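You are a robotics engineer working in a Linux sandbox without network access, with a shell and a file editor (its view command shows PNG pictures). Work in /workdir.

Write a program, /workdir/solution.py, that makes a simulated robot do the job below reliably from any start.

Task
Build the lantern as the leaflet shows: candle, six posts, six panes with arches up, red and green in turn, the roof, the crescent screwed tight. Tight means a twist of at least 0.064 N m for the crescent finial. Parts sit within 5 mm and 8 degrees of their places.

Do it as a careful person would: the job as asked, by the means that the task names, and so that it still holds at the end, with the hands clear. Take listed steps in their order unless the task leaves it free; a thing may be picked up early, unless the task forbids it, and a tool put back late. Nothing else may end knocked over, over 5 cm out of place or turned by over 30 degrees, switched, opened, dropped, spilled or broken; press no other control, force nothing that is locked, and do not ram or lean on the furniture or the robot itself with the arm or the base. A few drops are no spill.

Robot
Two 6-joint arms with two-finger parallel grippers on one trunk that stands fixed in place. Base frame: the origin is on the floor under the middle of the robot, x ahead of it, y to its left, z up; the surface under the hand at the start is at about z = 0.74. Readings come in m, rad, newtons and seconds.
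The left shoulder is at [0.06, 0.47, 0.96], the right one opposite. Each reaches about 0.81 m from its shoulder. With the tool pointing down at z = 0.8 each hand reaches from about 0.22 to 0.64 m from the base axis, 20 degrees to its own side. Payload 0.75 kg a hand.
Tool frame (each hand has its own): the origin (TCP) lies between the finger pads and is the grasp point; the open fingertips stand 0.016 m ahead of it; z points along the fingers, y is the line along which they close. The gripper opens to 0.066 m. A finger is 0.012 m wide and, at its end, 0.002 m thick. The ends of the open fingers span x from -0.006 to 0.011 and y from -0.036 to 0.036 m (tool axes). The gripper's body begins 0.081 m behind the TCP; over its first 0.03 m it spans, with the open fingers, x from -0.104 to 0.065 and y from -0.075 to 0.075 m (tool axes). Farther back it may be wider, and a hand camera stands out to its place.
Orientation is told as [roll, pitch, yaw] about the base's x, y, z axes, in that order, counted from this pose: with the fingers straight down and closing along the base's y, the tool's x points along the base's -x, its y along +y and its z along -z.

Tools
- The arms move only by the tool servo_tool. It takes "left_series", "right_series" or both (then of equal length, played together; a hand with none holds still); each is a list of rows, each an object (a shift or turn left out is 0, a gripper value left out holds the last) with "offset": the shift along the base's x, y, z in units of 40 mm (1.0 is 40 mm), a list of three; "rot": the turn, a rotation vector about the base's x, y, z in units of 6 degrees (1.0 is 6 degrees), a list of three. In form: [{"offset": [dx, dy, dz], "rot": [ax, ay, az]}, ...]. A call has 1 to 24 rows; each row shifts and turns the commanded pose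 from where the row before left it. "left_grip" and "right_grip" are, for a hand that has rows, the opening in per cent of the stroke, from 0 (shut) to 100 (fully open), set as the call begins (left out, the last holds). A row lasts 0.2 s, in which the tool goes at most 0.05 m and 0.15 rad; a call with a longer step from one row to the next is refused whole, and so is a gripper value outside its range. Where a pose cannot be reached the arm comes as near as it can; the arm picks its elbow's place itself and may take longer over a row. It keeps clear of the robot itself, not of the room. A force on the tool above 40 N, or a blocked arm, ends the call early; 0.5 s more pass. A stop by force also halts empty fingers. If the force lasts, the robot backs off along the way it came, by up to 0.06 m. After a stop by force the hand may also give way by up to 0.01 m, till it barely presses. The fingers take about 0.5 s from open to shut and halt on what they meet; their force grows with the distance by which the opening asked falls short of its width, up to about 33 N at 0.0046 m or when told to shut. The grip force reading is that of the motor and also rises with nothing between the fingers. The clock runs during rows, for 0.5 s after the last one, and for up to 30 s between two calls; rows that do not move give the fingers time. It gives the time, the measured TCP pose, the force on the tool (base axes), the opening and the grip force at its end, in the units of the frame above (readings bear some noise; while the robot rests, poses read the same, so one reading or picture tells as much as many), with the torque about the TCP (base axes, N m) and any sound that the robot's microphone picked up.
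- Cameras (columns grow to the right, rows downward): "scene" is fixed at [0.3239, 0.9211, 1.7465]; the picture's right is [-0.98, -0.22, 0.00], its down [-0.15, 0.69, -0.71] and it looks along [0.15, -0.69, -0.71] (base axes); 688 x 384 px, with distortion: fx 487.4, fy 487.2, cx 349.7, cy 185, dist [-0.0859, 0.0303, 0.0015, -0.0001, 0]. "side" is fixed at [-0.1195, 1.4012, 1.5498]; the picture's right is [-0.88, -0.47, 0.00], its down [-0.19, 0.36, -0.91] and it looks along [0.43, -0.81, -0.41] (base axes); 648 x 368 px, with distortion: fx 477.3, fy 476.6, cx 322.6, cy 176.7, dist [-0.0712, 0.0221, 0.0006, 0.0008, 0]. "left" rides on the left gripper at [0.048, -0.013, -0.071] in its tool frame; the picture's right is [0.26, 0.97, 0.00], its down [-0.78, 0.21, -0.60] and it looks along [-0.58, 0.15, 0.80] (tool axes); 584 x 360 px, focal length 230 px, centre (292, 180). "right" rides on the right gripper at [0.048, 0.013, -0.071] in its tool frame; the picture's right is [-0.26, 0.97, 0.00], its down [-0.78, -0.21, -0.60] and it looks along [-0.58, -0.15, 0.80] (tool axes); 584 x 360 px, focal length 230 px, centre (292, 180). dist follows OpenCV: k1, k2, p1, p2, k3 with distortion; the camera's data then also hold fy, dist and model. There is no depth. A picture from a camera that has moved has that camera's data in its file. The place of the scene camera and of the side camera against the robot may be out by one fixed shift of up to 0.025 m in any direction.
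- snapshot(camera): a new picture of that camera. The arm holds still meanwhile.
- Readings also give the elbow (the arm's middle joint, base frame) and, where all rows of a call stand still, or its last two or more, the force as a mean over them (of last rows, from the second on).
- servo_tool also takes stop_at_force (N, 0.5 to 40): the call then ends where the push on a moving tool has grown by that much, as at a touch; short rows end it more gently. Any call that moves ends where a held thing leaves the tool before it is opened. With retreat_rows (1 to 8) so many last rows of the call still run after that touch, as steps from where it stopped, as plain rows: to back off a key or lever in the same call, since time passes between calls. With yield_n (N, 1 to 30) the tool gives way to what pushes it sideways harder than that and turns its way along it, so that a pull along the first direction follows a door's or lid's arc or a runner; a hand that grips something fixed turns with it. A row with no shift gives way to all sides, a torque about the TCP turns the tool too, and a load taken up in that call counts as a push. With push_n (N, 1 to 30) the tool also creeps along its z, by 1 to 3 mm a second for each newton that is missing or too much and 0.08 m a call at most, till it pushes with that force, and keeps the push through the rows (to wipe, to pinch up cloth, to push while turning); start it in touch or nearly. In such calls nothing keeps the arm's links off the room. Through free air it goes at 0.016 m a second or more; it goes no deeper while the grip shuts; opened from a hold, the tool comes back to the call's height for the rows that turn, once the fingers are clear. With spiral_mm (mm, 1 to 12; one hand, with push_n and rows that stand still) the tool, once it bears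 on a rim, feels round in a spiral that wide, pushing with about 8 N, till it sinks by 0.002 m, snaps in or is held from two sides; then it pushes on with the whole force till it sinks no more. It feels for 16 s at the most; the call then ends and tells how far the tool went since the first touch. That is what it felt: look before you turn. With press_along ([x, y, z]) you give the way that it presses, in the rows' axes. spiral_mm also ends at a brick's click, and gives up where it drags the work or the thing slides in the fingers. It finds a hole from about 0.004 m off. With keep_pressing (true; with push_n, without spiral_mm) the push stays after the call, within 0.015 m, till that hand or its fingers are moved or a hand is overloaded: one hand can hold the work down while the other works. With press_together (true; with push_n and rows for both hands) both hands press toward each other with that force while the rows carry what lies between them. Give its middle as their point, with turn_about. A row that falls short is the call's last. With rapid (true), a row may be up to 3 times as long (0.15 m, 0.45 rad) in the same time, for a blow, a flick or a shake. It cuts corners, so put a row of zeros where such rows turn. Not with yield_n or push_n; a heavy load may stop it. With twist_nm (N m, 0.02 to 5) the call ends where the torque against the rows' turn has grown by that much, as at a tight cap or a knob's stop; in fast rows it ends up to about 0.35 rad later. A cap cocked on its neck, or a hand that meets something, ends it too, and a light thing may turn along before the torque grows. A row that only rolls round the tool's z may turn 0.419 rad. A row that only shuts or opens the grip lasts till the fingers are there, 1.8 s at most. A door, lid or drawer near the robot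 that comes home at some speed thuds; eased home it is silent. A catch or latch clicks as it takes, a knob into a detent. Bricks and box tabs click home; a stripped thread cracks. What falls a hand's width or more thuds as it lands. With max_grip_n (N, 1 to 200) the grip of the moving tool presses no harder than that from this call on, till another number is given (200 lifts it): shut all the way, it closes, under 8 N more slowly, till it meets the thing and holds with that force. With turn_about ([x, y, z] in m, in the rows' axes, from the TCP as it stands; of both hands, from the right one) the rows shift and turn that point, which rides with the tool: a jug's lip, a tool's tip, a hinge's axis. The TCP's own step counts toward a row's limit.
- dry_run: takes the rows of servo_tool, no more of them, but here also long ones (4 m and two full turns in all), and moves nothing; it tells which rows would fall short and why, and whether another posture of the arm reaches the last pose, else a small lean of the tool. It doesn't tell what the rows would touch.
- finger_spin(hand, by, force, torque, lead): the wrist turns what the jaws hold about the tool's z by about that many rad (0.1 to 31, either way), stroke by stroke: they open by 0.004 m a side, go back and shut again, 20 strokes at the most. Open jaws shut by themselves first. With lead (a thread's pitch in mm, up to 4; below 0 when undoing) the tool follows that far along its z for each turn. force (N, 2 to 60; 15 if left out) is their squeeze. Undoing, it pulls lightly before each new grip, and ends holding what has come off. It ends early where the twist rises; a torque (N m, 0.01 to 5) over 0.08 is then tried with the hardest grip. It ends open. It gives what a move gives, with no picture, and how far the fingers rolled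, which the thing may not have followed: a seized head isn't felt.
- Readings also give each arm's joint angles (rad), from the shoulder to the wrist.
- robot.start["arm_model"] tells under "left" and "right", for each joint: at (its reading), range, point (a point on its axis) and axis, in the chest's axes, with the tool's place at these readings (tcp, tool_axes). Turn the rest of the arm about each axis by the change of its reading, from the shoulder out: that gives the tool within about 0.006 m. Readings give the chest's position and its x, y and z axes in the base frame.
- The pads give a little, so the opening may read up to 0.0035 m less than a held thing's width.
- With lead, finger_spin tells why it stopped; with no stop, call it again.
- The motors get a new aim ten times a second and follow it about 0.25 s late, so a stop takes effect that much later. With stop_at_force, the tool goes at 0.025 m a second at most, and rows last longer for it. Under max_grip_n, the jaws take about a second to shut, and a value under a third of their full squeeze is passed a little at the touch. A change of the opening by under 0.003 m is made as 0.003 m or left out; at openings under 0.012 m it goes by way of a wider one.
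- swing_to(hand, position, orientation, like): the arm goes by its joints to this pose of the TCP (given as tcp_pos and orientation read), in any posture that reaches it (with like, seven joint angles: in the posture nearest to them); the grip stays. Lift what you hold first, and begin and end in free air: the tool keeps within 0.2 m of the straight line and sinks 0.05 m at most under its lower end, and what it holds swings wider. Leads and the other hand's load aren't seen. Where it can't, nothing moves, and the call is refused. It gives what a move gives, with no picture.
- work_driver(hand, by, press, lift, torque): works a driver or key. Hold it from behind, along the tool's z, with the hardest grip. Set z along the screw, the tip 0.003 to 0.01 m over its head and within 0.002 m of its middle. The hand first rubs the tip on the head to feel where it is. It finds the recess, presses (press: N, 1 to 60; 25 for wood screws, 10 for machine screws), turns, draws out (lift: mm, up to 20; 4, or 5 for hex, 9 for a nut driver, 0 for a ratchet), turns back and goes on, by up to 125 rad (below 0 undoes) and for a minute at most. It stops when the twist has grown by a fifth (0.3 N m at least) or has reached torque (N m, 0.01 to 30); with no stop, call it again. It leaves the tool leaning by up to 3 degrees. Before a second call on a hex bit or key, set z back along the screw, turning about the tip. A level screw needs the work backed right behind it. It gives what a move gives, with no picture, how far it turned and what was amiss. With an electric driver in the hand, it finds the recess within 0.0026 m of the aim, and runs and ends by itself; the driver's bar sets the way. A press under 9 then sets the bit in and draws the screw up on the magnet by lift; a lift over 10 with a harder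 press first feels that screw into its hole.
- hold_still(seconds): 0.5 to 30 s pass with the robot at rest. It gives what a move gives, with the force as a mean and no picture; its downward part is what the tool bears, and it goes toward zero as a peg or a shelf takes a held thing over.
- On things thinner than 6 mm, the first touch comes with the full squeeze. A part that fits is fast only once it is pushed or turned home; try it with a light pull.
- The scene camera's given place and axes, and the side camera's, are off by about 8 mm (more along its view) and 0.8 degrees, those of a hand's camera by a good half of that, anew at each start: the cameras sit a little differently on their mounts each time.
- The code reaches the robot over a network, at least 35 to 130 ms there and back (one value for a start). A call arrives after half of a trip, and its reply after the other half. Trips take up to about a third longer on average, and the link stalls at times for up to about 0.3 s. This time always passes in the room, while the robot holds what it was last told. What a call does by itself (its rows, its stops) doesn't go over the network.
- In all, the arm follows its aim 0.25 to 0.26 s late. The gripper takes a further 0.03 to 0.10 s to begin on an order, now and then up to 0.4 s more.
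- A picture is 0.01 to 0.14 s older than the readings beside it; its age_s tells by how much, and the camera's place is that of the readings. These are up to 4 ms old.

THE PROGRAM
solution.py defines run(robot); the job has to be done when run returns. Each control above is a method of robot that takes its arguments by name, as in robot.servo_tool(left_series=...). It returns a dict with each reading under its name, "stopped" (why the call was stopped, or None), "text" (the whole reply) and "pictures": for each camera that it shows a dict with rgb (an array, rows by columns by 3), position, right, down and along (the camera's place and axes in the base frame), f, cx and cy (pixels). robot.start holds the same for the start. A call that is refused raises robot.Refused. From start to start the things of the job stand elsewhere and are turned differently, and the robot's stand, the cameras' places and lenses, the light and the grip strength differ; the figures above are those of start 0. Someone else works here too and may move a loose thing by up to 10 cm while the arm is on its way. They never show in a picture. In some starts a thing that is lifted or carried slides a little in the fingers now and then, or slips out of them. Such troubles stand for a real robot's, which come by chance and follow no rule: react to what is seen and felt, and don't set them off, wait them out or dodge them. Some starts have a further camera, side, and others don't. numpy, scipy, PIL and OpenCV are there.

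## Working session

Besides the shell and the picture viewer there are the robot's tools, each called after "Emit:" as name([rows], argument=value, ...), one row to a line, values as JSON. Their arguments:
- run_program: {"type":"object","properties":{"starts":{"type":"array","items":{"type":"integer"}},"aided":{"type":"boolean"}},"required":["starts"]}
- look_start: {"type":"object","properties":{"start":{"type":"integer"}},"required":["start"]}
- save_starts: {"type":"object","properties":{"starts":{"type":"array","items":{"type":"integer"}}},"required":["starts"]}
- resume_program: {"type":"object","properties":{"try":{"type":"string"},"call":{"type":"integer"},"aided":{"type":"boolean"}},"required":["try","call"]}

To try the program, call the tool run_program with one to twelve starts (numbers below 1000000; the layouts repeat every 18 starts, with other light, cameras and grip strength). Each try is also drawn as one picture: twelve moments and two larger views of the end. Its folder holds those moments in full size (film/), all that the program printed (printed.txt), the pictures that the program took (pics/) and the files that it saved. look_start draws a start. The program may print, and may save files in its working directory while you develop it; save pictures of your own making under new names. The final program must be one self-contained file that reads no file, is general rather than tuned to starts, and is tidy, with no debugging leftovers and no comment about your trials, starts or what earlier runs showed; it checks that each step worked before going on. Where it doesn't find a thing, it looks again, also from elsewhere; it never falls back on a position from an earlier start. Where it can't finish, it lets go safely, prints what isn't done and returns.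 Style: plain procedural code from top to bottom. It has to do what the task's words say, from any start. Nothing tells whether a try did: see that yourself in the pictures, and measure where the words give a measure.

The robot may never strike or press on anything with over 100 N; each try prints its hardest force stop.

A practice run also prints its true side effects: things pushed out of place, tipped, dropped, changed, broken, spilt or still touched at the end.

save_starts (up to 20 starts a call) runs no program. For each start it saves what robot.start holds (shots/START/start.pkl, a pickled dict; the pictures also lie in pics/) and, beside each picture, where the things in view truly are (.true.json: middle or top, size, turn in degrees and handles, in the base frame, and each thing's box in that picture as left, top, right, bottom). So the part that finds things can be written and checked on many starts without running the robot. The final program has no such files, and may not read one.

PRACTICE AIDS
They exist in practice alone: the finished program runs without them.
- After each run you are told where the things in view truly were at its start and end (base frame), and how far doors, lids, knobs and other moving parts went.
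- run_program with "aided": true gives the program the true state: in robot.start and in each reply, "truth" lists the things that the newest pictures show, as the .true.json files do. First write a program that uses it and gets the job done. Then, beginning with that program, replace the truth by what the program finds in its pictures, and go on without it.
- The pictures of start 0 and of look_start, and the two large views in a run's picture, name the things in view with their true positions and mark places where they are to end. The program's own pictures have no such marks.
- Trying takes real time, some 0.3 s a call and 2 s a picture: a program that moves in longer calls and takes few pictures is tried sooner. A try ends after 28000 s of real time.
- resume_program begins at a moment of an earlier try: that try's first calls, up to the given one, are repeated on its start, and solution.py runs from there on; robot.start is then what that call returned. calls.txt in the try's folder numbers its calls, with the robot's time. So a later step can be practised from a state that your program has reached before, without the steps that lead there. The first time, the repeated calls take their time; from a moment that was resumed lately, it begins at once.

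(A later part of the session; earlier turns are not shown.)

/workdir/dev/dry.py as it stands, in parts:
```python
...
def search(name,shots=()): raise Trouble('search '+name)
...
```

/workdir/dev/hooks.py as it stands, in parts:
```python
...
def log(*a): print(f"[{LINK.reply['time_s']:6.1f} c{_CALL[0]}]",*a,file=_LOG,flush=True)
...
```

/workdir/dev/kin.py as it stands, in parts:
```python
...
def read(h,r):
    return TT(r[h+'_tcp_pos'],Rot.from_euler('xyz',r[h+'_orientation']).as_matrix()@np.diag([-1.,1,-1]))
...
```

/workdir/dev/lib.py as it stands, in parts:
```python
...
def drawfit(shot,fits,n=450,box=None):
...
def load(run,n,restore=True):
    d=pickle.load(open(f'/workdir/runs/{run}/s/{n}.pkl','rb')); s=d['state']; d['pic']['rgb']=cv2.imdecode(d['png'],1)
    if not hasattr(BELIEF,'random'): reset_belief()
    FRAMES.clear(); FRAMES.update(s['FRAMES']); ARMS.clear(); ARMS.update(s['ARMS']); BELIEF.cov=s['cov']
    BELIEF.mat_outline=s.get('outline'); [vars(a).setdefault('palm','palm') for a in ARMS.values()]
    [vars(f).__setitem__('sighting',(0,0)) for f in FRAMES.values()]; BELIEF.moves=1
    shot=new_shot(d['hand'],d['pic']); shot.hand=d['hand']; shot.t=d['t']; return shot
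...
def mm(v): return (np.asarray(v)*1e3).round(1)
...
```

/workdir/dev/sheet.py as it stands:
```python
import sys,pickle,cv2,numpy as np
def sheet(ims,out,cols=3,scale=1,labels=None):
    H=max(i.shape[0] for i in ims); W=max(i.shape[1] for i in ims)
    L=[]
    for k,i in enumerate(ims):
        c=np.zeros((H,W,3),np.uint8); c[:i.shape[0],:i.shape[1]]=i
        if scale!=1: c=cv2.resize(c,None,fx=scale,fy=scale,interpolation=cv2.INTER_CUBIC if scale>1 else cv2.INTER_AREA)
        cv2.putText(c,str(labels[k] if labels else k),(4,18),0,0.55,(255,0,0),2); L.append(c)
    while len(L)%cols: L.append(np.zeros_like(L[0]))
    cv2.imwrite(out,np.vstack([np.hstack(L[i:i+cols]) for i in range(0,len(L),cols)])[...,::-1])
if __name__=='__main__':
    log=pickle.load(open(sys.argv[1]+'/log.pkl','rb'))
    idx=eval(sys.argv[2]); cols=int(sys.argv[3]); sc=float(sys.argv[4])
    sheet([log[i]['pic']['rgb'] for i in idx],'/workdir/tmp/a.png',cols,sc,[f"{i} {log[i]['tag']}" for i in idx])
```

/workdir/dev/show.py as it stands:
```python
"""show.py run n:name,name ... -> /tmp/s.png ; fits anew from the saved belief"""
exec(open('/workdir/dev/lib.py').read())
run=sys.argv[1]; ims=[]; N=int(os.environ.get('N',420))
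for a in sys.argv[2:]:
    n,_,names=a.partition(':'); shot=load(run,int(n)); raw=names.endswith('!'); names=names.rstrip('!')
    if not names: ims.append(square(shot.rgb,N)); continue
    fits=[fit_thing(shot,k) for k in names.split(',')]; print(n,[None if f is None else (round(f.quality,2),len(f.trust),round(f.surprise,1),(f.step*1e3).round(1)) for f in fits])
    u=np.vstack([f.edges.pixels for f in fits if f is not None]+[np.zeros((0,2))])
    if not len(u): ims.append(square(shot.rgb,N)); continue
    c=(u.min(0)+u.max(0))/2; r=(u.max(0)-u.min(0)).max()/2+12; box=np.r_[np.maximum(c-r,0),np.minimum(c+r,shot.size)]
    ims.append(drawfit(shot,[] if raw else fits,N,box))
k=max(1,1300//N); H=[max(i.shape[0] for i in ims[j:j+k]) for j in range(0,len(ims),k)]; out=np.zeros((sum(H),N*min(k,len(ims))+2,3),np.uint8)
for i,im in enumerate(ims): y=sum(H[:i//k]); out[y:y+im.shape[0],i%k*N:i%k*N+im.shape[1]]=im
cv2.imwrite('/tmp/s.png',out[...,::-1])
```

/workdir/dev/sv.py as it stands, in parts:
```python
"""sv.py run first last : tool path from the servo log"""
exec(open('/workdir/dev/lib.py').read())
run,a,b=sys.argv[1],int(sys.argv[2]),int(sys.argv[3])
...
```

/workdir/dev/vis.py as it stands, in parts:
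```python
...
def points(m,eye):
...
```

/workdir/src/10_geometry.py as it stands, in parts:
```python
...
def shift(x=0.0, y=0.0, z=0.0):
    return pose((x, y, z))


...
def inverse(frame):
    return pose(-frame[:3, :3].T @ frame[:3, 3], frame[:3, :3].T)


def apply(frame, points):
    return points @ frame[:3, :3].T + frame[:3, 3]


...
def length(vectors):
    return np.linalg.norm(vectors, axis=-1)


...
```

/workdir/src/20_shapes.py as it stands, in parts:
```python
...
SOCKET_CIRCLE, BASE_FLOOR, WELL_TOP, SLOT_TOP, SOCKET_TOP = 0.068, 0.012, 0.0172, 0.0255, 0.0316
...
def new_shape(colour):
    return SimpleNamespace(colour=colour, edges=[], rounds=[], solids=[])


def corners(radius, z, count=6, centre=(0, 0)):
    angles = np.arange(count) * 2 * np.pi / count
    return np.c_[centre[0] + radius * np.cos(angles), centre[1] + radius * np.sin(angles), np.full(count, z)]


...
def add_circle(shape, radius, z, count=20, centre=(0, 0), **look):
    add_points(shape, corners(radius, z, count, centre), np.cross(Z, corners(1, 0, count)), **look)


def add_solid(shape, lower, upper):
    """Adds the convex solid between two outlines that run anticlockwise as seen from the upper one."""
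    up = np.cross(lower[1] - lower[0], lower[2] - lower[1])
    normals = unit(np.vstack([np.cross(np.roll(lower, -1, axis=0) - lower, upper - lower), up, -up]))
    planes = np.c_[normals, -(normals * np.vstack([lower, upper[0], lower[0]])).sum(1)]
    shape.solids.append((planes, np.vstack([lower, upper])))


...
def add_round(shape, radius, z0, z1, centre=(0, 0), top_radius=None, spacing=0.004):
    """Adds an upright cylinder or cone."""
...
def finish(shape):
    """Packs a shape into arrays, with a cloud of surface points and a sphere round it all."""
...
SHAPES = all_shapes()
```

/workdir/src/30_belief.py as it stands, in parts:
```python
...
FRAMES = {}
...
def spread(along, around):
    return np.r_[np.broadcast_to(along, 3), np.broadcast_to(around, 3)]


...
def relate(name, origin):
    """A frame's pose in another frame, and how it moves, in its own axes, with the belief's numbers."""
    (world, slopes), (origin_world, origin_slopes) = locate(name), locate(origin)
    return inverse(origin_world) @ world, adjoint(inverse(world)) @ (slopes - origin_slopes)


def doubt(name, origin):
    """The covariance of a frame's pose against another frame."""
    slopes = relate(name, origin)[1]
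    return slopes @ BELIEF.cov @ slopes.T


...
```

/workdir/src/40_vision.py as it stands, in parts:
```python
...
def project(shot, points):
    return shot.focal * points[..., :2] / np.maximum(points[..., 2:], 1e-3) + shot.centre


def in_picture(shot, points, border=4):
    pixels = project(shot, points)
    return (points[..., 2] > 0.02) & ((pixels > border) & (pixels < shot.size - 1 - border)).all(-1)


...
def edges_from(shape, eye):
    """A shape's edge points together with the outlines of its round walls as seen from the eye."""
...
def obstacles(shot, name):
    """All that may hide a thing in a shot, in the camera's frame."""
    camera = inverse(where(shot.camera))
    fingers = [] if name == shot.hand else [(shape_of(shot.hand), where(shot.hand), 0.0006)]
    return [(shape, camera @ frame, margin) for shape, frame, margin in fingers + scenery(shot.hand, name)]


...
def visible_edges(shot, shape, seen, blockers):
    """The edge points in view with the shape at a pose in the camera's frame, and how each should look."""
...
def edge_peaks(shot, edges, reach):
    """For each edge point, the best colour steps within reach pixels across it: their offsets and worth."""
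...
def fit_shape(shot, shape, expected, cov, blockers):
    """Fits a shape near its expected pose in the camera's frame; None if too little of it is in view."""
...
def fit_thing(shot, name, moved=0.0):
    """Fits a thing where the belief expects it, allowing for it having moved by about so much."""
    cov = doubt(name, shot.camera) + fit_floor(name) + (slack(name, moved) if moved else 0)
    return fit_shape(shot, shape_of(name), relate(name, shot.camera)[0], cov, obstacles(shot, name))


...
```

```bash
cd /workdir; cat dev/lib.py; ls runs/034_start23/pics | head -80; grep -n "base" runs/034_start23/log.txt | head -30
```

```text
"""development: load the source parts as one namespace"""
import glob,pickle,time,sys,os
for _f in sorted(glob.glob('/workdir/src/[0-9]*.py')): exec(compile(open(_f).read(),_f,'exec'))
np.set_printoptions(precision=4,suppress=True,linewidth=200)
sys.path.insert(0,'/workdir/dev')
from sheet import sheet
def rd(h,r): return pose(r[h+'_tcp_pos'],Rotation.from_euler('xyz',r[h+'_orientation']).as_matrix()@np.diag([-1.,1,-1]))
def campose(p):
    u,_,vt=np.linalg.svd(np.array([p['right'],p['down'],p['along']]).T); return pose(p['position'],u@vt)
def drawfit(shot,fits,n=450,box=None):
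    E=[(f.edges,f.trust) if hasattr(f,'edges') else (f,np.ones(len(f.pixels))) for f in fits if f is not None]
    u=np.vstack([e.pixels for e,_ in E]+[np.zeros((0,2))])
    if box is None: box=np.r_[np.maximum(u.min(0)-8,0),np.minimum(u.max(0)+8,shot.size)] if len(u) else np.r_[0,0,shot.size]
    b=np.array(box).astype(int); im=shot.rgb[b[1]:b[3],b[0]:b[2]]; s=n/max(im.shape[:2]); im=cv2.resize(im,None,fx=s,fy=s,interpolation=cv2.INTER_CUBIC)
    for e,tr in E:
        for a,v,t in zip(e.pixels,e.normals,tr):
            c=(a-b[:2]+.5)*s-.5; d=np.array([-v[1],v[0]])*min(3,s*.7)
            cv2.line(im,tuple(((c-d)*16).astype(int)),tuple(((c+d)*16).astype(int)),(255,0,255) if t>.4 else (0,255,255),1,cv2.LINE_AA,4)
    return im
def square(im,n=450):
    k=n/max(im.shape[:2]); return cv2.resize(im,None,fx=k,fy=k,interpolation=cv2.INTER_AREA if k<1 else cv2.INTER_CUBIC)
def load(run,n,restore=True):
    d=pickle.load(open(f'/workdir/runs/{run}/s/{n}.pkl','rb')); s=d['state']; d['pic']['rgb']=cv2.imdecode(d['png'],1)
    if not hasattr(BELIEF,'random'): reset_belief()
    FRAMES.clear(); FRAMES.update(s['FRAMES']); ARMS.clear(); ARMS.update(s['ARMS']); BELIEF.cov=s['cov']
    BELIEF.mat_outline=s.get('outline'); [vars(a).setdefault('palm','palm') for a in ARMS.values()]
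    [vars(f).__setitem__('sighting',(0,0)) for f in FRAMES.values()]; BELIEF.moves=1
    shot=new_shot(d['hand'],d['pic']); shot.hand=d['hand']; shot.t=d['t']; return shot
def state(path):
    reset_belief(); s=pickle.load(open(path,'rb')); FRAMES.clear(); FRAMES.update(s['FRAMES']); ARMS.update(s['ARMS']); BELIEF.cov=s['cov']; BELIEF.mat_outline=s.get('outline'); SEATS.update(s.get('SEATS',{})); [vars(f).__setitem__('sighting',(0,0)) for f in FRAMES.values()]; [vars(a).setdefault('palm','palm') for a in ARMS.values()]; LINK.lenses=pickle.load(open('/workdir/dev/lenses.pkl','rb')); return s
def mm(v): return (np.asarray(v)*1e3).round(1)
def note(*a): print('   ',*a)
def wire(shot,shape,T,im,s=1,col=(0,255,0)):
    for _,e in shape.solids:
        lo,up=np.split(e,2)
        for a,b in zip(np.vstack([lo,lo,up]),np.vstack([up,np.roll(lo,1,0),np.roll(up,1,0)])):
            P=apply(T,np.linspace(a,b,30)); P=P[P[:,2]>.012]
            if len(P)>1: cv2.polylines(im,[(((project(shot,P)+.5)*s-.5)*16).astype(np.int32)],0,col,1,cv2.LINE_AA,4)
    return im
def log_fit(shot,name,fit,moved): pass
000_left.json
000_left.png
000_right.json
000_right.png
000_scene.json
000_scene.png
000_side.json
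000_side.png
005_left.json
005_left.png
007_left.json
007_left.png
010_left.json
010_left.png
013_left.json
013_left.png
015_left.json
015_left.png
018_left.json
018_left.png
022_right.json
022_right.png
024_right.json
024_right.png
027_right.json
027_right.png
030_right.json
030_right.png
032_right.json
032_right.png
035_right.json
035_right.png
039_left.json
039_left.png
043_left.json
043_left.png
051_left.json
051_left.png
055_left.json
055_left.png
058_right.json
058_right.png
060_right.json
060_right.png
062_left.json
062_left.png
063_right.json
063_right.png
066_right.json
066_right.png
068_right.json
068_right.png
070_right.json
070_right.png
072_right.json
072_right.png
075_right.json
075_right.png
077_right.json
077_right.png
079_right.json
079_right.png
081_right.json
081_right.png
084_right.json
084_right.png
086_right.json
086_right.png
088_right.json
088_right.png
090_right.json
090_right.png
092_right.json
092_right.png
095_right.json
095_right.png
097_right.json
097_right.png
101_right.json
101_right.png
2:[   6.1 c4] detect base 0.8
3:[   6.1 c4]   shot 3 left base 0.80/688/s1.2
4:[  10.0 c6]   shot 4 left base 0.76/670/s2.2
5:[  13.4 c8]   shot 5 left base 0.79/492/s1.8
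7:[  19.2 c10]   shot 6 left base 0.83/201/s1.4
8:[  22.4 c12]   shot 7 left base 0.81/675/s2.7
9:[  25.4 c14]   shot 8 left base 0.79/526/s1.1
11:[  30.4 c17] detect base 0.79
12:[  30.4 c17]   shot 9 right base 0.79/679/s1.6
13:[  34.6 c19]   shot 10 right base 0.74/656/s1.3
14:[  38.0 c21]   shot 11 right base 0.76/540/s0.6
16:[  43.8 c23]   shot 12 right base 0.76/227/s1.0
17:[  46.9 c25]   shot 13 right base 0.77/652/s1.3
18:[  49.9 c27]   shot 14 right base 0.70/436/s1.0
31:[  87.8 c43]   shot 18 left base 0.74/288/s2.4
33:[  92.3 c45]   shot 19 right base 0.73/339/s1.8
35:[  95.6 c47]   shot 20 right base 0.74/367/s1.0
37:[  96.8 c49]   shot 21 left base 0.72/283/s1.8
39:[  96.8 c50]   shot 22 right base 0.75/345/s1.1
56:[ 122.3 c84]   shot 23 right base 0.75/380/s0.7
58:[ 122.3 c85]   shot 24 left base 0.74/351/s1.1
62:[ 125.7 c88]   shot 25 left base 0.77/504/s0.9
63:[ 125.7 c88] base at [np.float64(0.666), np.float64(0.67)]
74:[ 179.2 c112]   shot 31 left base 0.79/513/s0.9
75:[ 179.2 c112] base grip left [-0.86  1.07  0.79 -0.02  0.92  0.11]
76:[ 181.2 c114]   shot 32 left base 0.75/426/s1.0
77:[ 185.0 c117] at grip base [ 0.78 -0.    0.42  0.82  0.28 -4.01]
83:[ 195.3 c124] TROUBLE move_base stopped in row 5 (left hand): the held thing left the tool; the commanded pose is now the measured one
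84:[ 203.5 c131]   shot 33 left base X0.22/460/s3.3
85:[ 207.6 c133]   shot 34 left base X0.15/562/s4.0
```

```bash
cd /workdir; N=430 python3 dev/show.py 034_start23 18:candle! 19:candle! 22:candle! 23:candle! 25:candle! 43:candle!
```

```text
18 [(np.float64(0.55), 88, np.float64(1.0), array([ 0.1, -0.3, -0. , -0.3, -7.4,  0. ]))]
19 [(np.float64(0.54), 68, np.float64(2.3), array([ 1.5,  4. ,  0.5, 10.3,  0.3, -7.7]))]
22 [(np.float64(0.64), 76, np.float64(1.4), array([-0.1,  0.4, -0.2,  1.1,  3.5, -0.1]))]
23 [(np.float64(0.47), 74, np.float64(1.1), array([ 0. , -1.1,  0.6, 12.2, -1.3,  0.1]))]
25 [(np.float64(0.69), 49, np.float64(1.4), array([ 0.3, -1.6, -0.4, -1.1,  2.3, -0.5]))]
43 [(np.float64(0.5), 74, np.float64(0.9), array([ 0.7,  0. ,  0.1,  2.5,  3.7, -0.9]))]
```

View /tmp/s.png

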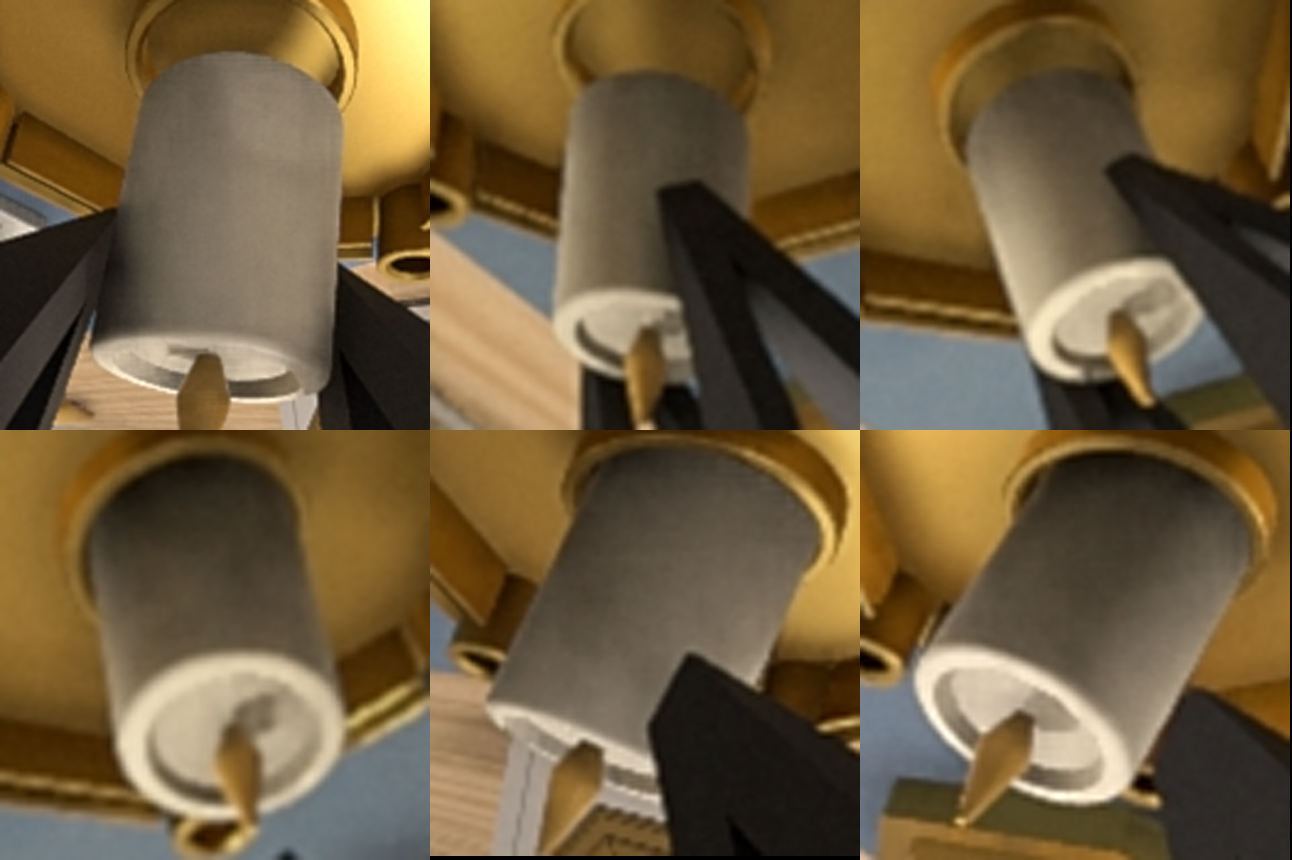

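```bash
cd /workdir; grep -n "candle" runs/034_start23/log.txt | head -20; N=430 python3 dev/show.py 034_start23 15:candle 16:candle 17:candle 18:candle 22:candle 23:candle
```

```text
22:[  52.2 c28] detect candle 0.73
24:[  52.2 c28] endings candle {'left': [0.56, 0.63, 0.76], 'right': [0.78, 0.97, 1.02]}
25:[  65.2 c30]   shot 15 left candle 0.73/87/s0.8
26:[  65.2 c30] pick candle left lean 0.59 [-0.98 -1.69 44.32] [-1.03  0.85  1.27  0.56  1.41 -2.33]
27:[  72.4 c33]   shot 16 left candle 0.63/94/s1.9
28:[  77.4 c37] at grip candle [ 0.74  0.08  1.78 -3.06 -0.15  4.33]
30:[  80.3 c40]   shot 17 left candle 0.54/86/s1.2
32:[  87.8 c43]   shot 18 left candle 0.56/88/s1.0
34:[  92.3 c45]   shot 19 right candle X0.49/66/s2.4
36:[  95.6 c47]   shot 20 right candle 0.64/76/s3.3
38:[  96.8 c49]   shot 21 left candle 0.57/88/s1.3
40:[  96.8 c50]   shot 22 right candle 0.65/76/s1.8
57:[ 122.3 c84]   shot 23 right candle 0.73/81/s4.7 MOVED
59:[ 122.3 c85]   shot 24 left candle 0.62/75/s4.2 MOVED
61:[ 122.3 c86] CHECKPOINT candle call 86
15 [(np.float64(0.73), 87, np.float64(0.8), array([ 2.2, -1.2, -0.2, -2.7, -0. , -0.1]))]
16 [(np.float64(0.63), 94, np.float64(1.9), array([ 1.3, -1.2,  0.1, -0.7, -6.2, -1.2]))]
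17 [(np.float64(0.54), 86, np.float64(1.1), array([ -0.1,  -0.8,   0.1, -10.7,  -3.5,   0. ]))]
18 [(np.float64(0.55), 88, np.float64(0.9), array([ 0.1, -0.3, -0. , -0.4, -6.9,  0. ]))]
22 [(np.float64(0.64), 76, np.float64(1.4), array([-0.1,  0.4, -0.2,  1.1,  3.5, -0.1]))]
23 [(np.float64(0.47), 74, np.float64(1.1), array([ 0. , -1.1,  0.6, 12.2, -1.5,  0.1]))]
```

View /tmp/s.png

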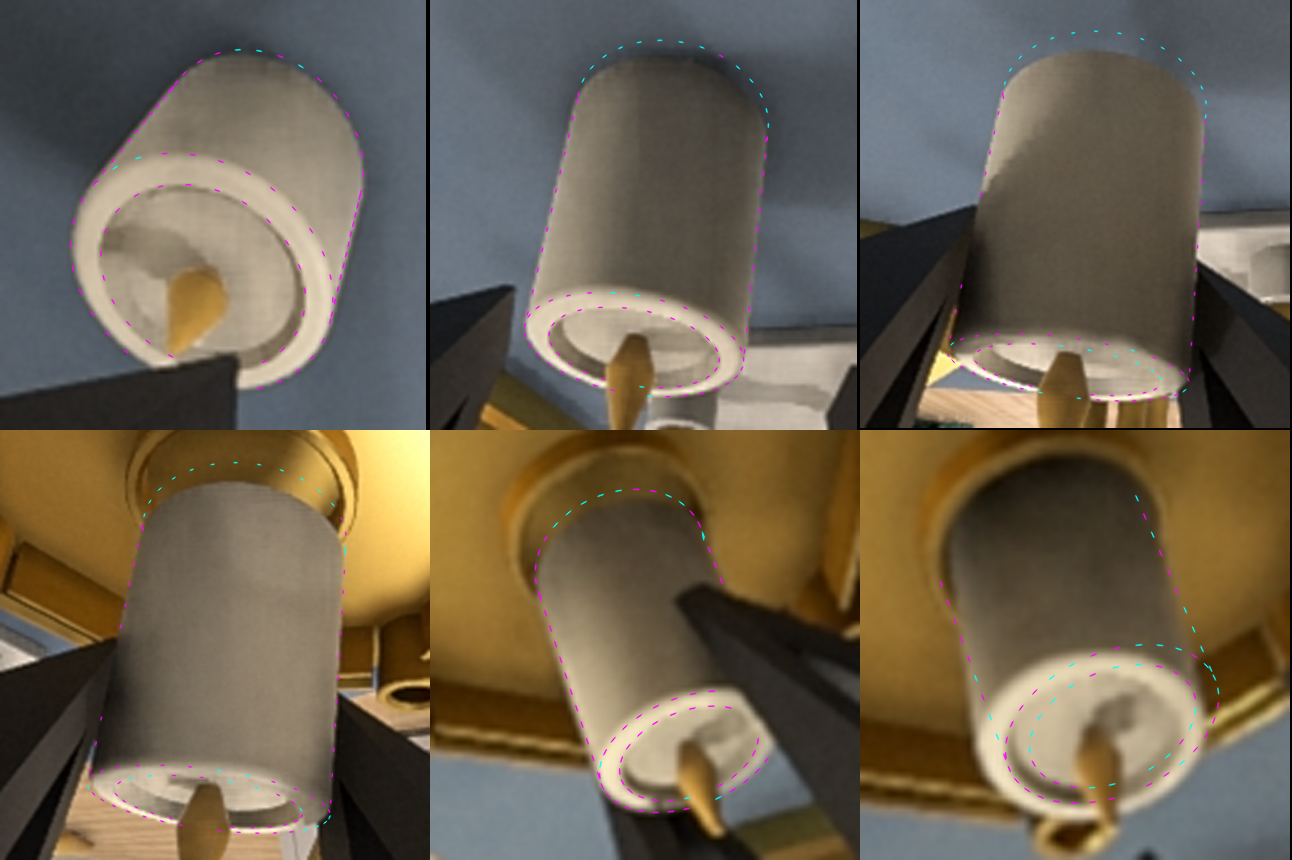

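```bash
cd /workdir; cat dev/shapefit.py; echo ------; cat dev/shape.py | head -60; grep -h "candle" runs/033_*/log.txt | grep shot | head -5
```

```text
from replay import *
import lib
BUILD={'base':base_shape,'post':post_shape,'red pane':lambda:pane_shape('red'),'green pane':lambda:pane_shape('green'),'candle':candle_shape,'roof':roof_shape,'crescent':finial_shape,'post rack':post_rack_shape,'pane rack':pane_rack_shape}
def shapefit(items,free,its=6,reach=(5,4,3,3,3,3),blurs=(2,1.5,1,.8,.7,.7),grow=1):
    """items: (shot,kind,T,C,B)"""
    nf=len(free)
    for it in range(its):
        kinds={k for _,k,*_ in items}; S0={k:BUILD[k]() for k in kinds}; S1={k:[] for k in kinds}
        for p in free:
            D[p]+=1e-7
            for k in kinds: S1[k].append(BUILD[k]())
            D[p]-=1e-7
        A=np.eye(nf)/.002**2; b=np.zeros(nf); fits=[]
        for shot,k,T,C,B in items:
            C=C*grow+FIT_FLOOR; f=fit_shape(shot,S0[k],T,C,B); fits.append(f)
            if f is None or f.quality<.3: continue
            e=visible_edges(shot,S0[k],f.seen,B); eye=inverse(f.seen)[:3,3]; r0=edges_from(S0[k],eye)[:,:3]
            idx=length(e.points[:,None]-r0[None]).argmin(1); Js=np.zeros((len(idx),nf))
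            for j,s in enumerate(S1[k]):
                r1=edges_from(s,eye)[:,:3]
                if len(r1)==len(r0): Js[:,j]=((r1-r0)[idx]*e.slopes[:,:3]).sum(1)/1e-7
            pl,wo=edge_peaks(shot,e,reach[min(it,5)]); li=wo*np.exp(-.5*(pl/blurs[min(it,5)])**2); g=pl[np.arange(len(pl)),li.argmax(1)]; w=li.max(1)/(li.max(1)+.1)
            J=np.c_[Js,e.slopes]; H=J.T@(w[:,None]*J); v=J.T@(w*g); Pi=np.linalg.inv(C); H[nf:,nf:]+=Pi; v[nf:]-=Pi@f.step
            K=H[:nf,nf:]@np.linalg.inv(H[nf:,nf:]); A+=H[:nf,:nf]-K@H[nf:,:nf]; b+=v[:nf]-K@v[nf:]
        x=np.linalg.solve(A,b) if nf else []
        for p,d in zip(free,x): D[p]+=1.3*d if it<its-1 else d
    print(', '.join(f'{p}={D[p]:.5f}' for p in free),'q',np.round(np.percentile([f.quality for f in fits if f],[10,50,90]),2),len(fits))
    return fits
def items_of(V,kinds,tags,maxd=.3):
    return [(v['shot'],)+t for v in V if v['tag'] in tags for n,t in v['th'].items() if t[0] in kinds and length(t[1][:3,3])<maxd and in_picture(v['shot'],apply(t[1],SHAPES[t[0]].centre))]
------
from vis import *; import inspect
def defaults(f): return {k:v.default for k,v in inspect.signature(f).parameters.items()}
def fitshape(build,par,free,views,sigs=(1.5,1,1,1,.8,.8,.8),intr=(),prior=(.01,.05),verbose=True,ps=.003):
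    """views: dicts with pic,img,mask,T ; shared intrinsics offsets optional"""
    par=dict(par); nf=len(free); ni=len(intr); I={k:0. for k in intr}
    def pp(pic,I):
        p=dict(pic)
        for k,v in I.items():
            if k=='k1': p['dist']=[v/300,0,0,0,0]
            else: p[k]=pic[k]+v
        return p
    for v in views: v.setdefault('T0',v['T'])
    for sg in sigs:
        m=build(**par); ms=[build(**{**par,k:par[k]+1e-5}) for k in free]
        N=nf+ni+6*len(views); D=[]
        for a,v in enumerate(views):
            pic=pp(v['pic'],I);T=v['T']; i,P,Tn,u,n,G=viewT(pic,m,T,v['mask'],v.get('others',()))
            if len(i)<5: continue
            pos,W=peaks(*edge_response(pic,v['img'],m,T,P,Tn,u,n,G,max(3,np.ceil(2.5*sg)))); j=(W*np.exp(-.5*(pos/sg)**2)).argmax(1); d=pos[np.arange(len(j)),j]; st=W[np.arange(len(j)),j]/10
            eye=inv(T)[:3,3]; J=np.zeros((len(i),N))
            for k,m2 in enumerate(ms): J[:,k]=((proj(pic,app(T,points(m2,eye)[0][i]))-u)*n).sum(1)/1e-5
            for k,nm in enumerate(intr): J[:,nf+k]=((proj(pp(v['pic'],{**I,nm:I[nm]+.01}),app(T,P))-u)*n).sum(1)/.01
            J[:,nf+ni+6*a:nf+ni+6*a+6]=jac(pic,app(T,P),n); D.append((J,d,st,G))
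        J,d,st,G=[np.concatenate(x) for x in zip(*D)]
        W0=np.r_[np.full(nf,ps**-2),np.full(ni,.01),np.tile(np.repeat(prior,3)**-2.,len(views))]
        e0=np.r_[np.zeros(nf+ni),np.concatenate([lg6(v['T']@inv(v['T0'])) for v in views])]
        x=np.zeros(N)
        for _ in range(4):
            w=np.minimum(st,.1)*10/(1+((d-J@x)/(.6*sg))**2)**2
            x=np.linalg.solve(J.T@(w[:,None]*J)+np.diag(W0),J.T@(w*d)-W0*e0)
        for k,nm in enumerate(free): par[nm]+=x[k]
        for k,nm in enumerate(intr): I[nm]+=x[nf+k]
        for a,v in enumerate(views): v['T']=ex6(x[nf+ni+6*a:nf+ni+6*a+6])@v['T']
    r=d-J@x
    if verbose:
        print({k:round(float(par[k])*1e3,2) for k in free},I)
        print(' '.join(f'[{t}] n{(G==t).sum()} {np.median(abs(r[(G==t)&(st>0)])) if ((G==t)&(st>0)).any() else 0:.2f} s{np.median(st[G==t]):.2f}' for t in np.unique(G)))
    return par
def mkview(pic,T): return dict(pic=pic,img=prep(pic['rgb']),mask=fingermask(pic['rgb']),T=T)
[  64.7 c30]   shot 15 left candle 0.69/91/s1.1
[  67.2 c32]   shot 16 left candle 0.66/93/s0.7
[  73.5 c38]   shot 17 left candle 0.55/85/s0.6
[  78.7 c40]   shot 18 left candle 0.62/85/s1.1
[  84.0 c42]   shot 19 right candle X0.50/70/s2.7
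```

```bash
cd /workdir; cat > dev/c1.py <<'EOF'
exec(open('/workdir/dev/lib.py').read())
import re
D=dict(R=.019,H=.047,foot=.0187,top=.0187,inner=.0146,deep=.003)
def build():
    s=new_shape('wax'); add_round(s,D['R'],0,D['H'],spacing=D['H']/12)
    add_circle(s,D['foot'],0,32); add_circle(s,D['top'],D['H'],32); add_circle(s,D['inner'],D['H'],24)
    s.solids=[]; add_solid(s,corners(.0187,0,12),corners(.0187,D['H'],12)); add_solid(s, corners(0.004, D['H']), corners(0.0025, 0.066))
    return finish(s)
items=[]
for r in sorted(glob.glob('/workdir/runs/03[34]*')):
    for l in open(r+'/log.txt'):
        m=re.search(r'shot (\d+) \w+ candle X?0',l)
        if m:
            sh=load(os.path.basename(r),int(m[1]))
            if FRAMES['candle'].parent=='base': continue
            C=doubt('candle',sh.camera)+np.diag(spread(.002,.02)**2)
            items.append((sh,relate('candle',sh.camera)[0]@shift(z=.002),C,obstacles(sh,'candle'),os.path.basename(r)+':'+m[1],FRAMES['candle'].parent))
print(len(items))
free=['H','foot','top','inner']; nf=len(free)
for it in range(7):
    S0=build(); S1=[]
    for p in free: D[p]+=1e-7; S1.append(build()); D[p]-=1e-7
    A=np.eye(nf)/.002**2; b=np.zeros(nf); fits=[]
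    for shot,T,C,B,*_ in items:
        f=fit_shape(shot,S0,T,C,B); fits.append(f)
        if f is None or f.quality<.3: continue
        e=visible_edges(shot,S0,f.seen,B); eye=inverse(f.seen)[:3,3]; r0=edges_from(S0,eye)[:,:3]
        idx=length(e.points[:,None]-r0[None]).argmin(1); Js=np.zeros((len(idx),nf))
        for j,s in enumerate(S1):
            r1=edges_from(s,eye)[:,:3]
            if len(r1)==len(r0): Js[:,j]=((r1-r0)[idx]*e.slopes[:,:3]).sum(1)/1e-7
        pl,wo=edge_peaks(shot,e,5); li=wo*np.exp(-.5*(pl/(2,1.5,1,1,.8,.7,.7)[it])**2); g=pl[np.arange(len(pl)),li.argmax(1)]; w=li.max(1)/(li.max(1)+.1)
        J=np.c_[Js,e.slopes]; H=J.T@(w[:,None]*J); v=J.T@(w*g); Pi=np.linalg.inv(C); H[nf:,nf:]+=Pi; v[nf:]-=Pi@f.step
        K=H[:nf,nf:]@np.linalg.inv(H[nf:,nf:]); A+=H[:nf,:nf]-K@H[nf:,:nf]; b+=v[:nf]-K@v[nf:]
    x=np.linalg.solve(A,b)
    for p,d in zip(free,x): D[p]+=d
    print({k:round(v*1e3,2) for k,v in D.items()},np.percentile([f.quality for f in fits if f],[10,50,90]))
for i,f in zip(items,fits): print(i[4],i[5],round(f.quality,2),mm(f.step))
ims=[drawfit(items[k][0],[fits[k]],420) for k in (0,1,2,3,4,5)]
out=np.zeros((840,1262,3),np.uint8)
for i,im in enumerate(ims): out[i//3*420:i//3*420+im.shape[0],i%3*420:i%3*420+im.shape[1]]=im
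cv2.imwrite('/tmp/s.png',out[...,::-1])
EOF
python3 dev/c1.py 2>&1 | head -45
```

```text
86
{'R': 19.0, 'H': np.float64(46.78), 'foot': np.float64(18.99), 'top': np.float64(18.66), 'inner': np.float64(14.84), 'deep': 3.0} [0.4619 0.6896 0.7517]
{'R': 19.0, 'H': np.float64(46.67), 'foot': np.float64(19.09), 'top': np.float64(18.58), 'inner': np.float64(14.83), 'deep': 3.0} [0.4591 0.705  0.7564]
{'R': 19.0, 'H': np.float64(46.67), 'foot': np.float64(19.11), 'top': np.float64(18.53), 'inner': np.float64(14.8), 'deep': 3.0} [0.4767 0.7045 0.755 ]
{'R': 19.0, 'H': np.float64(46.66), 'foot': np.float64(19.12), 'top': np.float64(18.49), 'inner': np.float64(14.79), 'deep': 3.0} [0.4739 0.7039 0.7563]
{'R': 19.0, 'H': np.float64(46.68), 'foot': np.float64(19.11), 'top': np.float64(18.48), 'inner': np.float64(14.79), 'deep': 3.0} [0.472  0.7042 0.756 ]
{'R': 19.0, 'H': np.float64(46.69), 'foot': np.float64(19.1), 'top': np.float64(18.47), 'inner': np.float64(14.78), 'deep': 3.0} [0.4714 0.7034 0.756 ]
{'R': 19.0, 'H': np.float64(46.7), 'foot': np.float64(19.1), 'top': np.float64(18.46), 'inner': np.float64(14.78), 'deep': 3.0} [0.4718 0.7025 0.7557]
033_start0:15 mat 0.75 [-0.2  0.5 -0.9 -5.3 -1.3 -0.2]
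033_start0:16 mat 0.72 [ 0.4  0.3  0.8  3.2 -4.9 -0.1]
033_start0:17 left 0.7 [  0.8   0.7   1.1  -9.4 -11.8   0. ]
033_start0:18 left 0.72 [  0.9   1.2   1.1  -3.8 -12.   -0. ]
033_start0:19 left 0.64 [ 0.7  0.5  1.2  6.1 22.  -0.2]
033_start0:20 left 0.7 [ 0.   1.1  1.  12.2  6.5 -0.1]
033_start0:21 left 0.72 [ 0.5  0.8  1.1 -0.2 -7.5 -0. ]
033_start0:22 left 0.69 [ 0.3  0.9  1.1  9.1  2.8 -0. ]
033_start0:27 left 0.65 [ 0.7  0.1  1.6  2.3 -9.9 -0. ]
033_start0:28 left 0.73 [ 1.4  0.1  1.  -0.6 -5.4  0. ]
033_start0:29 left 0.72 [  1.6   0.6   0.    8.8 -14.6  -0.1]
033_start0:30 left 0.72 [  1.5   1.3   1.6  17.8 -13.5  -0.4]
033_start0:31 left 0.73 [ 0.8 -0.1  1.1 -2.6 -2.5  0. ]
033_start0:32 left 0.71 [ 0.8 -0.   1.4 11.9 -4.9 -0. ]
033_start10:15 mat 0.73 [-0.7  1.1 -0.8 -2.8 -2.   0.2]
033_start10:16 mat 0.7 [ 0.5  0.2  0.8  2.  11.  -0. ]
033_start10:17 left 0.63 [-0.8  0.4  0.8 -3.4 -2.1  0. ]
033_start10:18 left 0.65 [-0.9  0.5  0.6 -1.8 -4.8  0. ]
033_start10:19 left 0.71 [ -1.1   1.    0.2 -22.9 -20.6  -1.6]
033_start10:20 left 0.63 [-0.9  0.5  1.7  8.3 10.7  0. ]
033_start10:21 left 0.7 [-1.   0.   1.1 -7.8 18.4 -0. ]
033_start10:26 left 0.7 [-0.8 -0.3  0.9  6.8  9.3 -0. ]
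033_start10:27 left 0.65 [-0.8 -0.5  1.   1.3 14.2 -0. ]
033_start10:28 left 0.72 [ -1.3   0.2   0.4  -7.2 -12.8   0. ]
033_start10:29 left 0.64 [-0.8 -0.3  1.1  2.1 11.2 -0. ]
033_start10:30 left 0.73 [-0.1 -0.3  1.2 -4.9 -7.6  0. ]
033_start11:15 mat 0.79 [ 0.  -0.6  0.1 -6.7  0.3 -0.1]
033_start11:16 mat 0.78 [ 1.9 -1.5  1.7  5.4 -4.4  0. ]
033_start11:17 left 0.73 [ 0.2  0.6  1.1 10.1 -6.4  0. ]
033_start11:18 left 0.78 [ 0.  -0.1  1.8 -0.  -5.9 -0. ]
033_start11:19 left 0.74 [-1.7  1.1  3.9 -4.5 10.6 -0.2]
033_start11:20 left 0.78 [ 0.1  0.2  1.8  6.5 -6.5 -0. ]
033_start11:21 left 0.73 [ 0.7  0.1  1.4 -7.7  5.9  0. ]
033_start17:18 mat 0.78 [ 1.1 -0.2  0.3 -8.   4.7  0.1]
033_start17:19 mat 0.74 [ 0.2 -1.5  1.3 -2.5 -2.3 -0.1]
033_start17:20 left 0.7 [  0.3   0.1   1.4   4.1 -13.1  -0. ]
033_start17:21 left 0.72 [ 0.7  0.3  1.1 -2.2 -7.3 -0. ]
```

View /tmp/s.png

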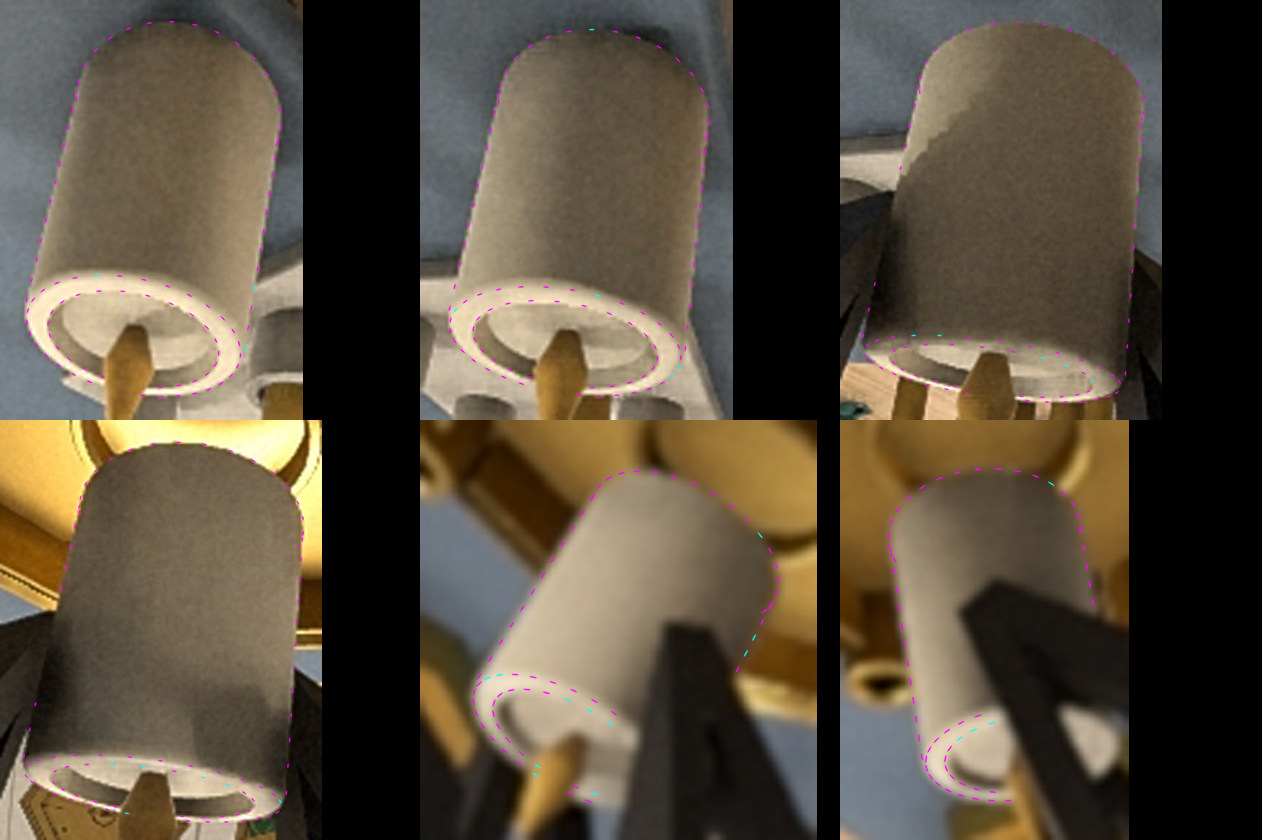

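```bash
cd /workdir; cat > dev/c2.py <<'EOF'
exec(open('/workdir/dev/lib.py').read())
import re
items=[]
for r in sorted(glob.glob('/workdir/runs/03[34]*')):
    for l in open(r+'/log.txt'):
        if 'CHECKPOINT candle' in l: break
        m=re.search(r'shot (\d+) \w+ base 0',l)
        if m:
            sh=load(os.path.basename(r),int(m[1]))
            if FRAMES['base'].parent!='mat': continue
            f=fit_thing(sh,'base')
            if f is None: continue
            c=apply(f.seen,Z*.017)
            if in_picture(sh,c,30): items.append((length(c),sh,f.seen,os.path.basename(r)+':'+m[1],cv2.Laplacian(sh.image,-1).std()))
items.sort(key=lambda i:i[0]); print([(round(i[0],2),i[3]) for i in items[:30]])
out=np.zeros((860,1290,3),np.uint8)
for k,(d,sh,T,n,_) in enumerate([items[j] for j in map(int,sys.argv[1:])]):
    c=project(sh,apply(T,Z*.015)); r=.03/d*sh.focal; b=np.r_[np.maximum(c-r,0),c+r].astype(int); im=sh.rgb[b[1]:b[3],b[0]:b[2]]; s=430/max(im.shape[:2]); im=cv2.resize(im,None,fx=s,fy=s,interpolation=cv2.INTER_LANCZOS4)
    for (rad,z),col in (((.02,WELL_TOP),(255,0,255)),((.0222,WELL_TOP),(0,255,255)),((.0222,BASE_FLOOR),(0,255,0)),((.02,BASE_FLOOR),(255,0,0))):
        for p in project(sh,apply(T,corners(rad,z,16))): cv2.circle(im,tuple((((p-b[:2]+.5)*s-.5)*16).astype(int)),20,col,-1,cv2.LINE_AA,4)
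    out[k//3*430:k//3*430+im.shape[0],k%3*430:k%3*430+im.shape[1]]=im
cv2.imwrite('/tmp/s.png',out[...,::-1])
EOF
python3 dev/c2.py 0 2 4 6 8 10
```

```text
[(np.float64(0.1), '033_start17:23'), (np.float64(0.11), '033_start3:50'), (np.float64(0.11), '033_start3:52'), (np.float64(0.11), '033_start3:48'), (np.float64(0.11), '033_start3:46'), (np.float64(0.11), '033_start0:21'), (np.float64(0.11), '033_start17:21'), (np.float64(0.11), '033_start3:56'), (np.float64(0.11), '033_start0:31'), (np.float64(0.11), '033_start5:20'), (np.float64(0.11), '033_start10:20'), (np.float64(0.12), '033_start3:54'), (np.float64(0.12), '034_start23:21'), (np.float64(0.12), '033_start10:29'), (np.float64(0.12), '033_start3:43'), (np.float64(0.12), '033_start0:18'), (np.float64(0.12), '033_start5:18'), (np.float64(0.12), '033_start0:28'), (np.float64(0.12), '034_start23:18'), (np.float64(0.12), '033_start10:18'), (np.float64(0.13), '033_start10:27'), (np.float64(0.13), '033_start11:20'), (np.float64(0.14), '033_start17:26'), (np.float64(0.14), '033_start11:18'), (np.float64(0.14), '034_start23:24'), (np.float64(0.14), '033_start3:59'), (np.float64(0.14), '033_start0:24'), (np.float64(0.14), '033_start5:23'), (np.float64(0.14), '033_start0:34'), (np.float64(0.15), '033_start10:23')]
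```

View /tmp/s.png

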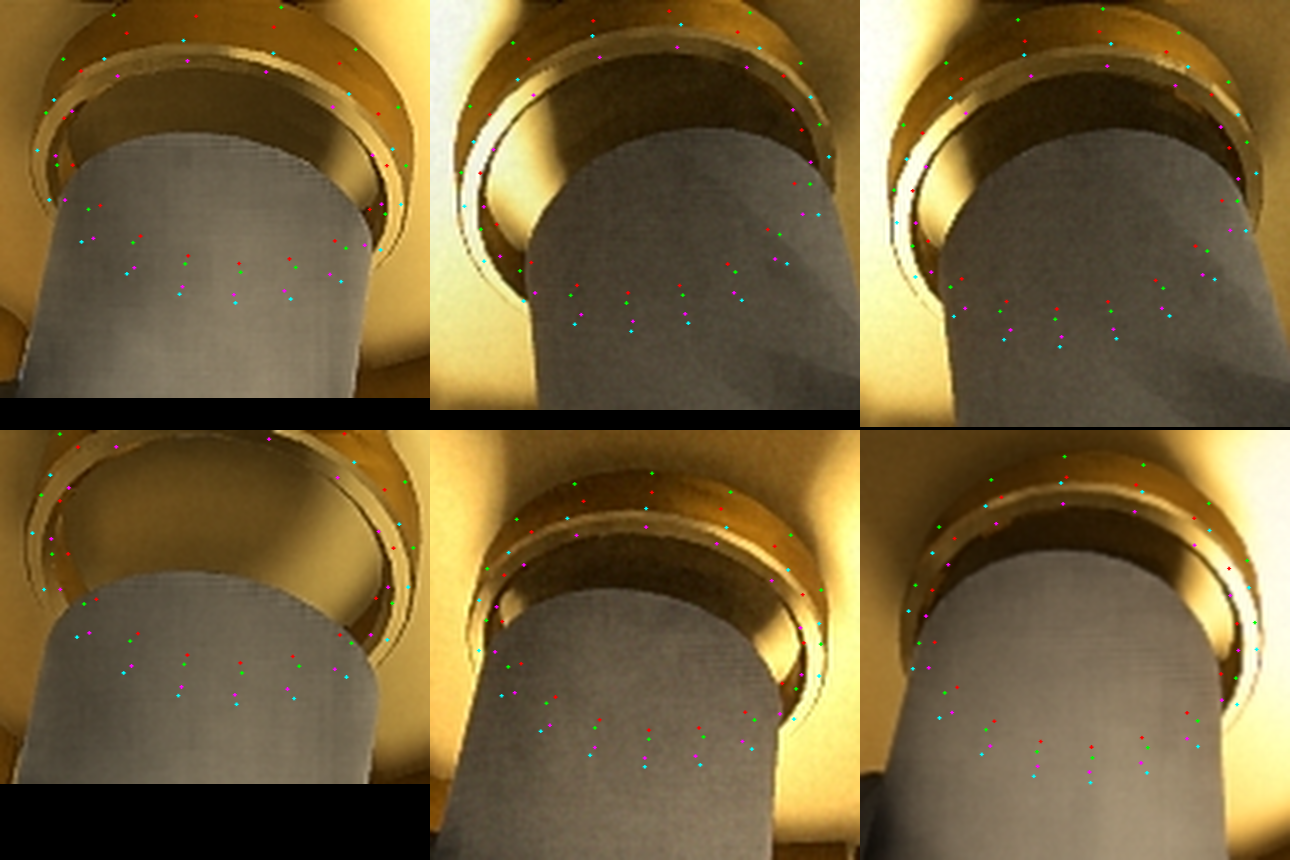

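```bash
cd /workdir; cat > dev/c3.py <<'EOF'
exec(open('/workdir/dev/lib.py').read())
import re
SHAPES['base'].solids  # full base gives the pose
D=dict(inner=.0205,outer=.0228,top=.018,foot=.023,floor=.012,infoot=.02,infloor=.012)
def build():
    s=new_shape('brass'); add_circle(s,D['inner'],D['top'],40); add_circle(s,D['outer'],D['top'],40); add_circle(s,D['foot'],D['floor'],40)
    add_solid(s,corners(.0225,.012,12),corners(.0225,.0175,12))
    return finish(s)
items=[]
for r in sorted(glob.glob('/workdir/runs/03[34]*')):
    for l in open(r+'/log.txt'):
        if 'CHECKPOINT candle' in l or 'down' in l: break
        m=re.search(r'shot (\d+) \w+ base 0',l)
        if m:
            sh=load(os.path.basename(r),int(m[1]))
            if FRAMES['base'].parent!='mat': continue
            f=fit_thing(sh,'base')
            if f is None: continue
            c=apply(f.seen,Z*.017)
            if in_picture(sh,c,30) and length(c)<.22:
                B=obstacles(sh,'base')
                items.append((sh,f.seen,B,length(c)))
print(len(items))
free=['inner','outer','top','foot']; nf=len(free)
for it in range(7):
    S0=build(); S1=[]
    for p in free: D[p]+=1e-7; S1.append(build()); D[p]-=1e-7
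    A=np.eye(nf)/.002**2; b=np.zeros(nf)
    for shot,T,B,d in items:
        e=visible_edges(shot,S0,T,B); 
        if len(e.points)<10: continue
        e.contrast*=0
        eye=inverse(T)[:3,3]; r0=edges_from(S0,eye)[:,:3]
        idx=length(e.points[:,None]-r0[None]).argmin(1); Js=np.zeros((len(idx),nf))
        for j,s in enumerate(S1): Js[:,j]=((edges_from(s,eye)[:,:3]-r0)[idx]*e.slopes[:,:3]).sum(1)/1e-7
        pl,wo=edge_peaks(shot,e,4); li=wo*np.exp(-.5*(pl/(1.5,1.2,1,1,.8,.7,.7)[it])**2); g=pl[np.arange(len(pl)),li.argmax(1)]; w=li.max(1)/(li.max(1)+.1)
        A+=Js.T@(w[:,None]*Js); b+=Js.T@(w*g)
    x=np.linalg.solve(A,b)
    for p,d in zip(free,x): D[p]+=d
    print({k:round(float(v)*1e3,2) for k,v in D.items()})
items.sort(key=lambda i:i[3])
out=np.zeros((860,1290,3),np.uint8)
for k,(sh,T,B,d) in enumerate(items[::len(items)//6][:6]):
    c=project(sh,apply(T,Z*.015)); r=.03/d*sh.focal; b=np.r_[np.maximum(c-r,0),c+r].astype(int); im=sh.rgb[b[1]:b[3],b[0]:b[2]]; s=430/max(im.shape[:2]); im=cv2.resize(im,None,fx=s,fy=s,interpolation=cv2.INTER_LANCZOS4)
    for (rad,z),col in (((D['inner'],D['top']),(255,0,255)),((D['outer'],D['top']),(0,255,255)),((D['foot'],BASE_FLOOR),(0,255,0)),((D['inner'],BASE_FLOOR),(255,0,0))):
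        for p in project(sh,apply(T,corners(rad,z,16))): cv2.circle(im,tuple((((p-b[:2]+.5)*s-.5)*16).astype(int)),20,col,-1,cv2.LINE_AA,4)
    out[k//3*430:k//3*430+im.shape[0],k%3*430:k%3*430+im.shape[1]]=im
cv2.imwrite('/tmp/s.png',out[...,::-1])
EOF
python3 dev/c3.py
```

```text
17
{'inner': 20.56, 'outer': 22.81, 'top': 18.32, 'foot': 22.8, 'floor': 12.0, 'infoot': 20.0, 'infloor': 12.0}
{'inner': 20.58, 'outer': 22.88, 'top': 18.48, 'foot': 22.75, 'floor': 12.0, 'infoot': 20.0, 'infloor': 12.0}
{'inner': 20.6, 'outer': 22.96, 'top': 18.58, 'foot': 22.75, 'floor': 12.0, 'infoot': 20.0, 'infloor': 12.0}
{'inner': 20.62, 'outer': 23.01, 'top': 18.65, 'foot': 22.74, 'floor': 12.0, 'infoot': 20.0, 'infloor': 12.0}
{'inner': 20.64, 'outer': 23.06, 'top': 18.69, 'foot': 22.74, 'floor': 12.0, 'infoot': 20.0, 'infloor': 12.0}
{'inner': 20.64, 'outer': 23.08, 'top': 18.71, 'foot': 22.74, 'floor': 12.0, 'infoot': 20.0, 'infloor': 12.0}
{'inner': 20.64, 'outer': 23.09, 'top': 18.71, 'foot': 22.74, 'floor': 12.0, 'infoot': 20.0, 'infloor': 12.0}
```

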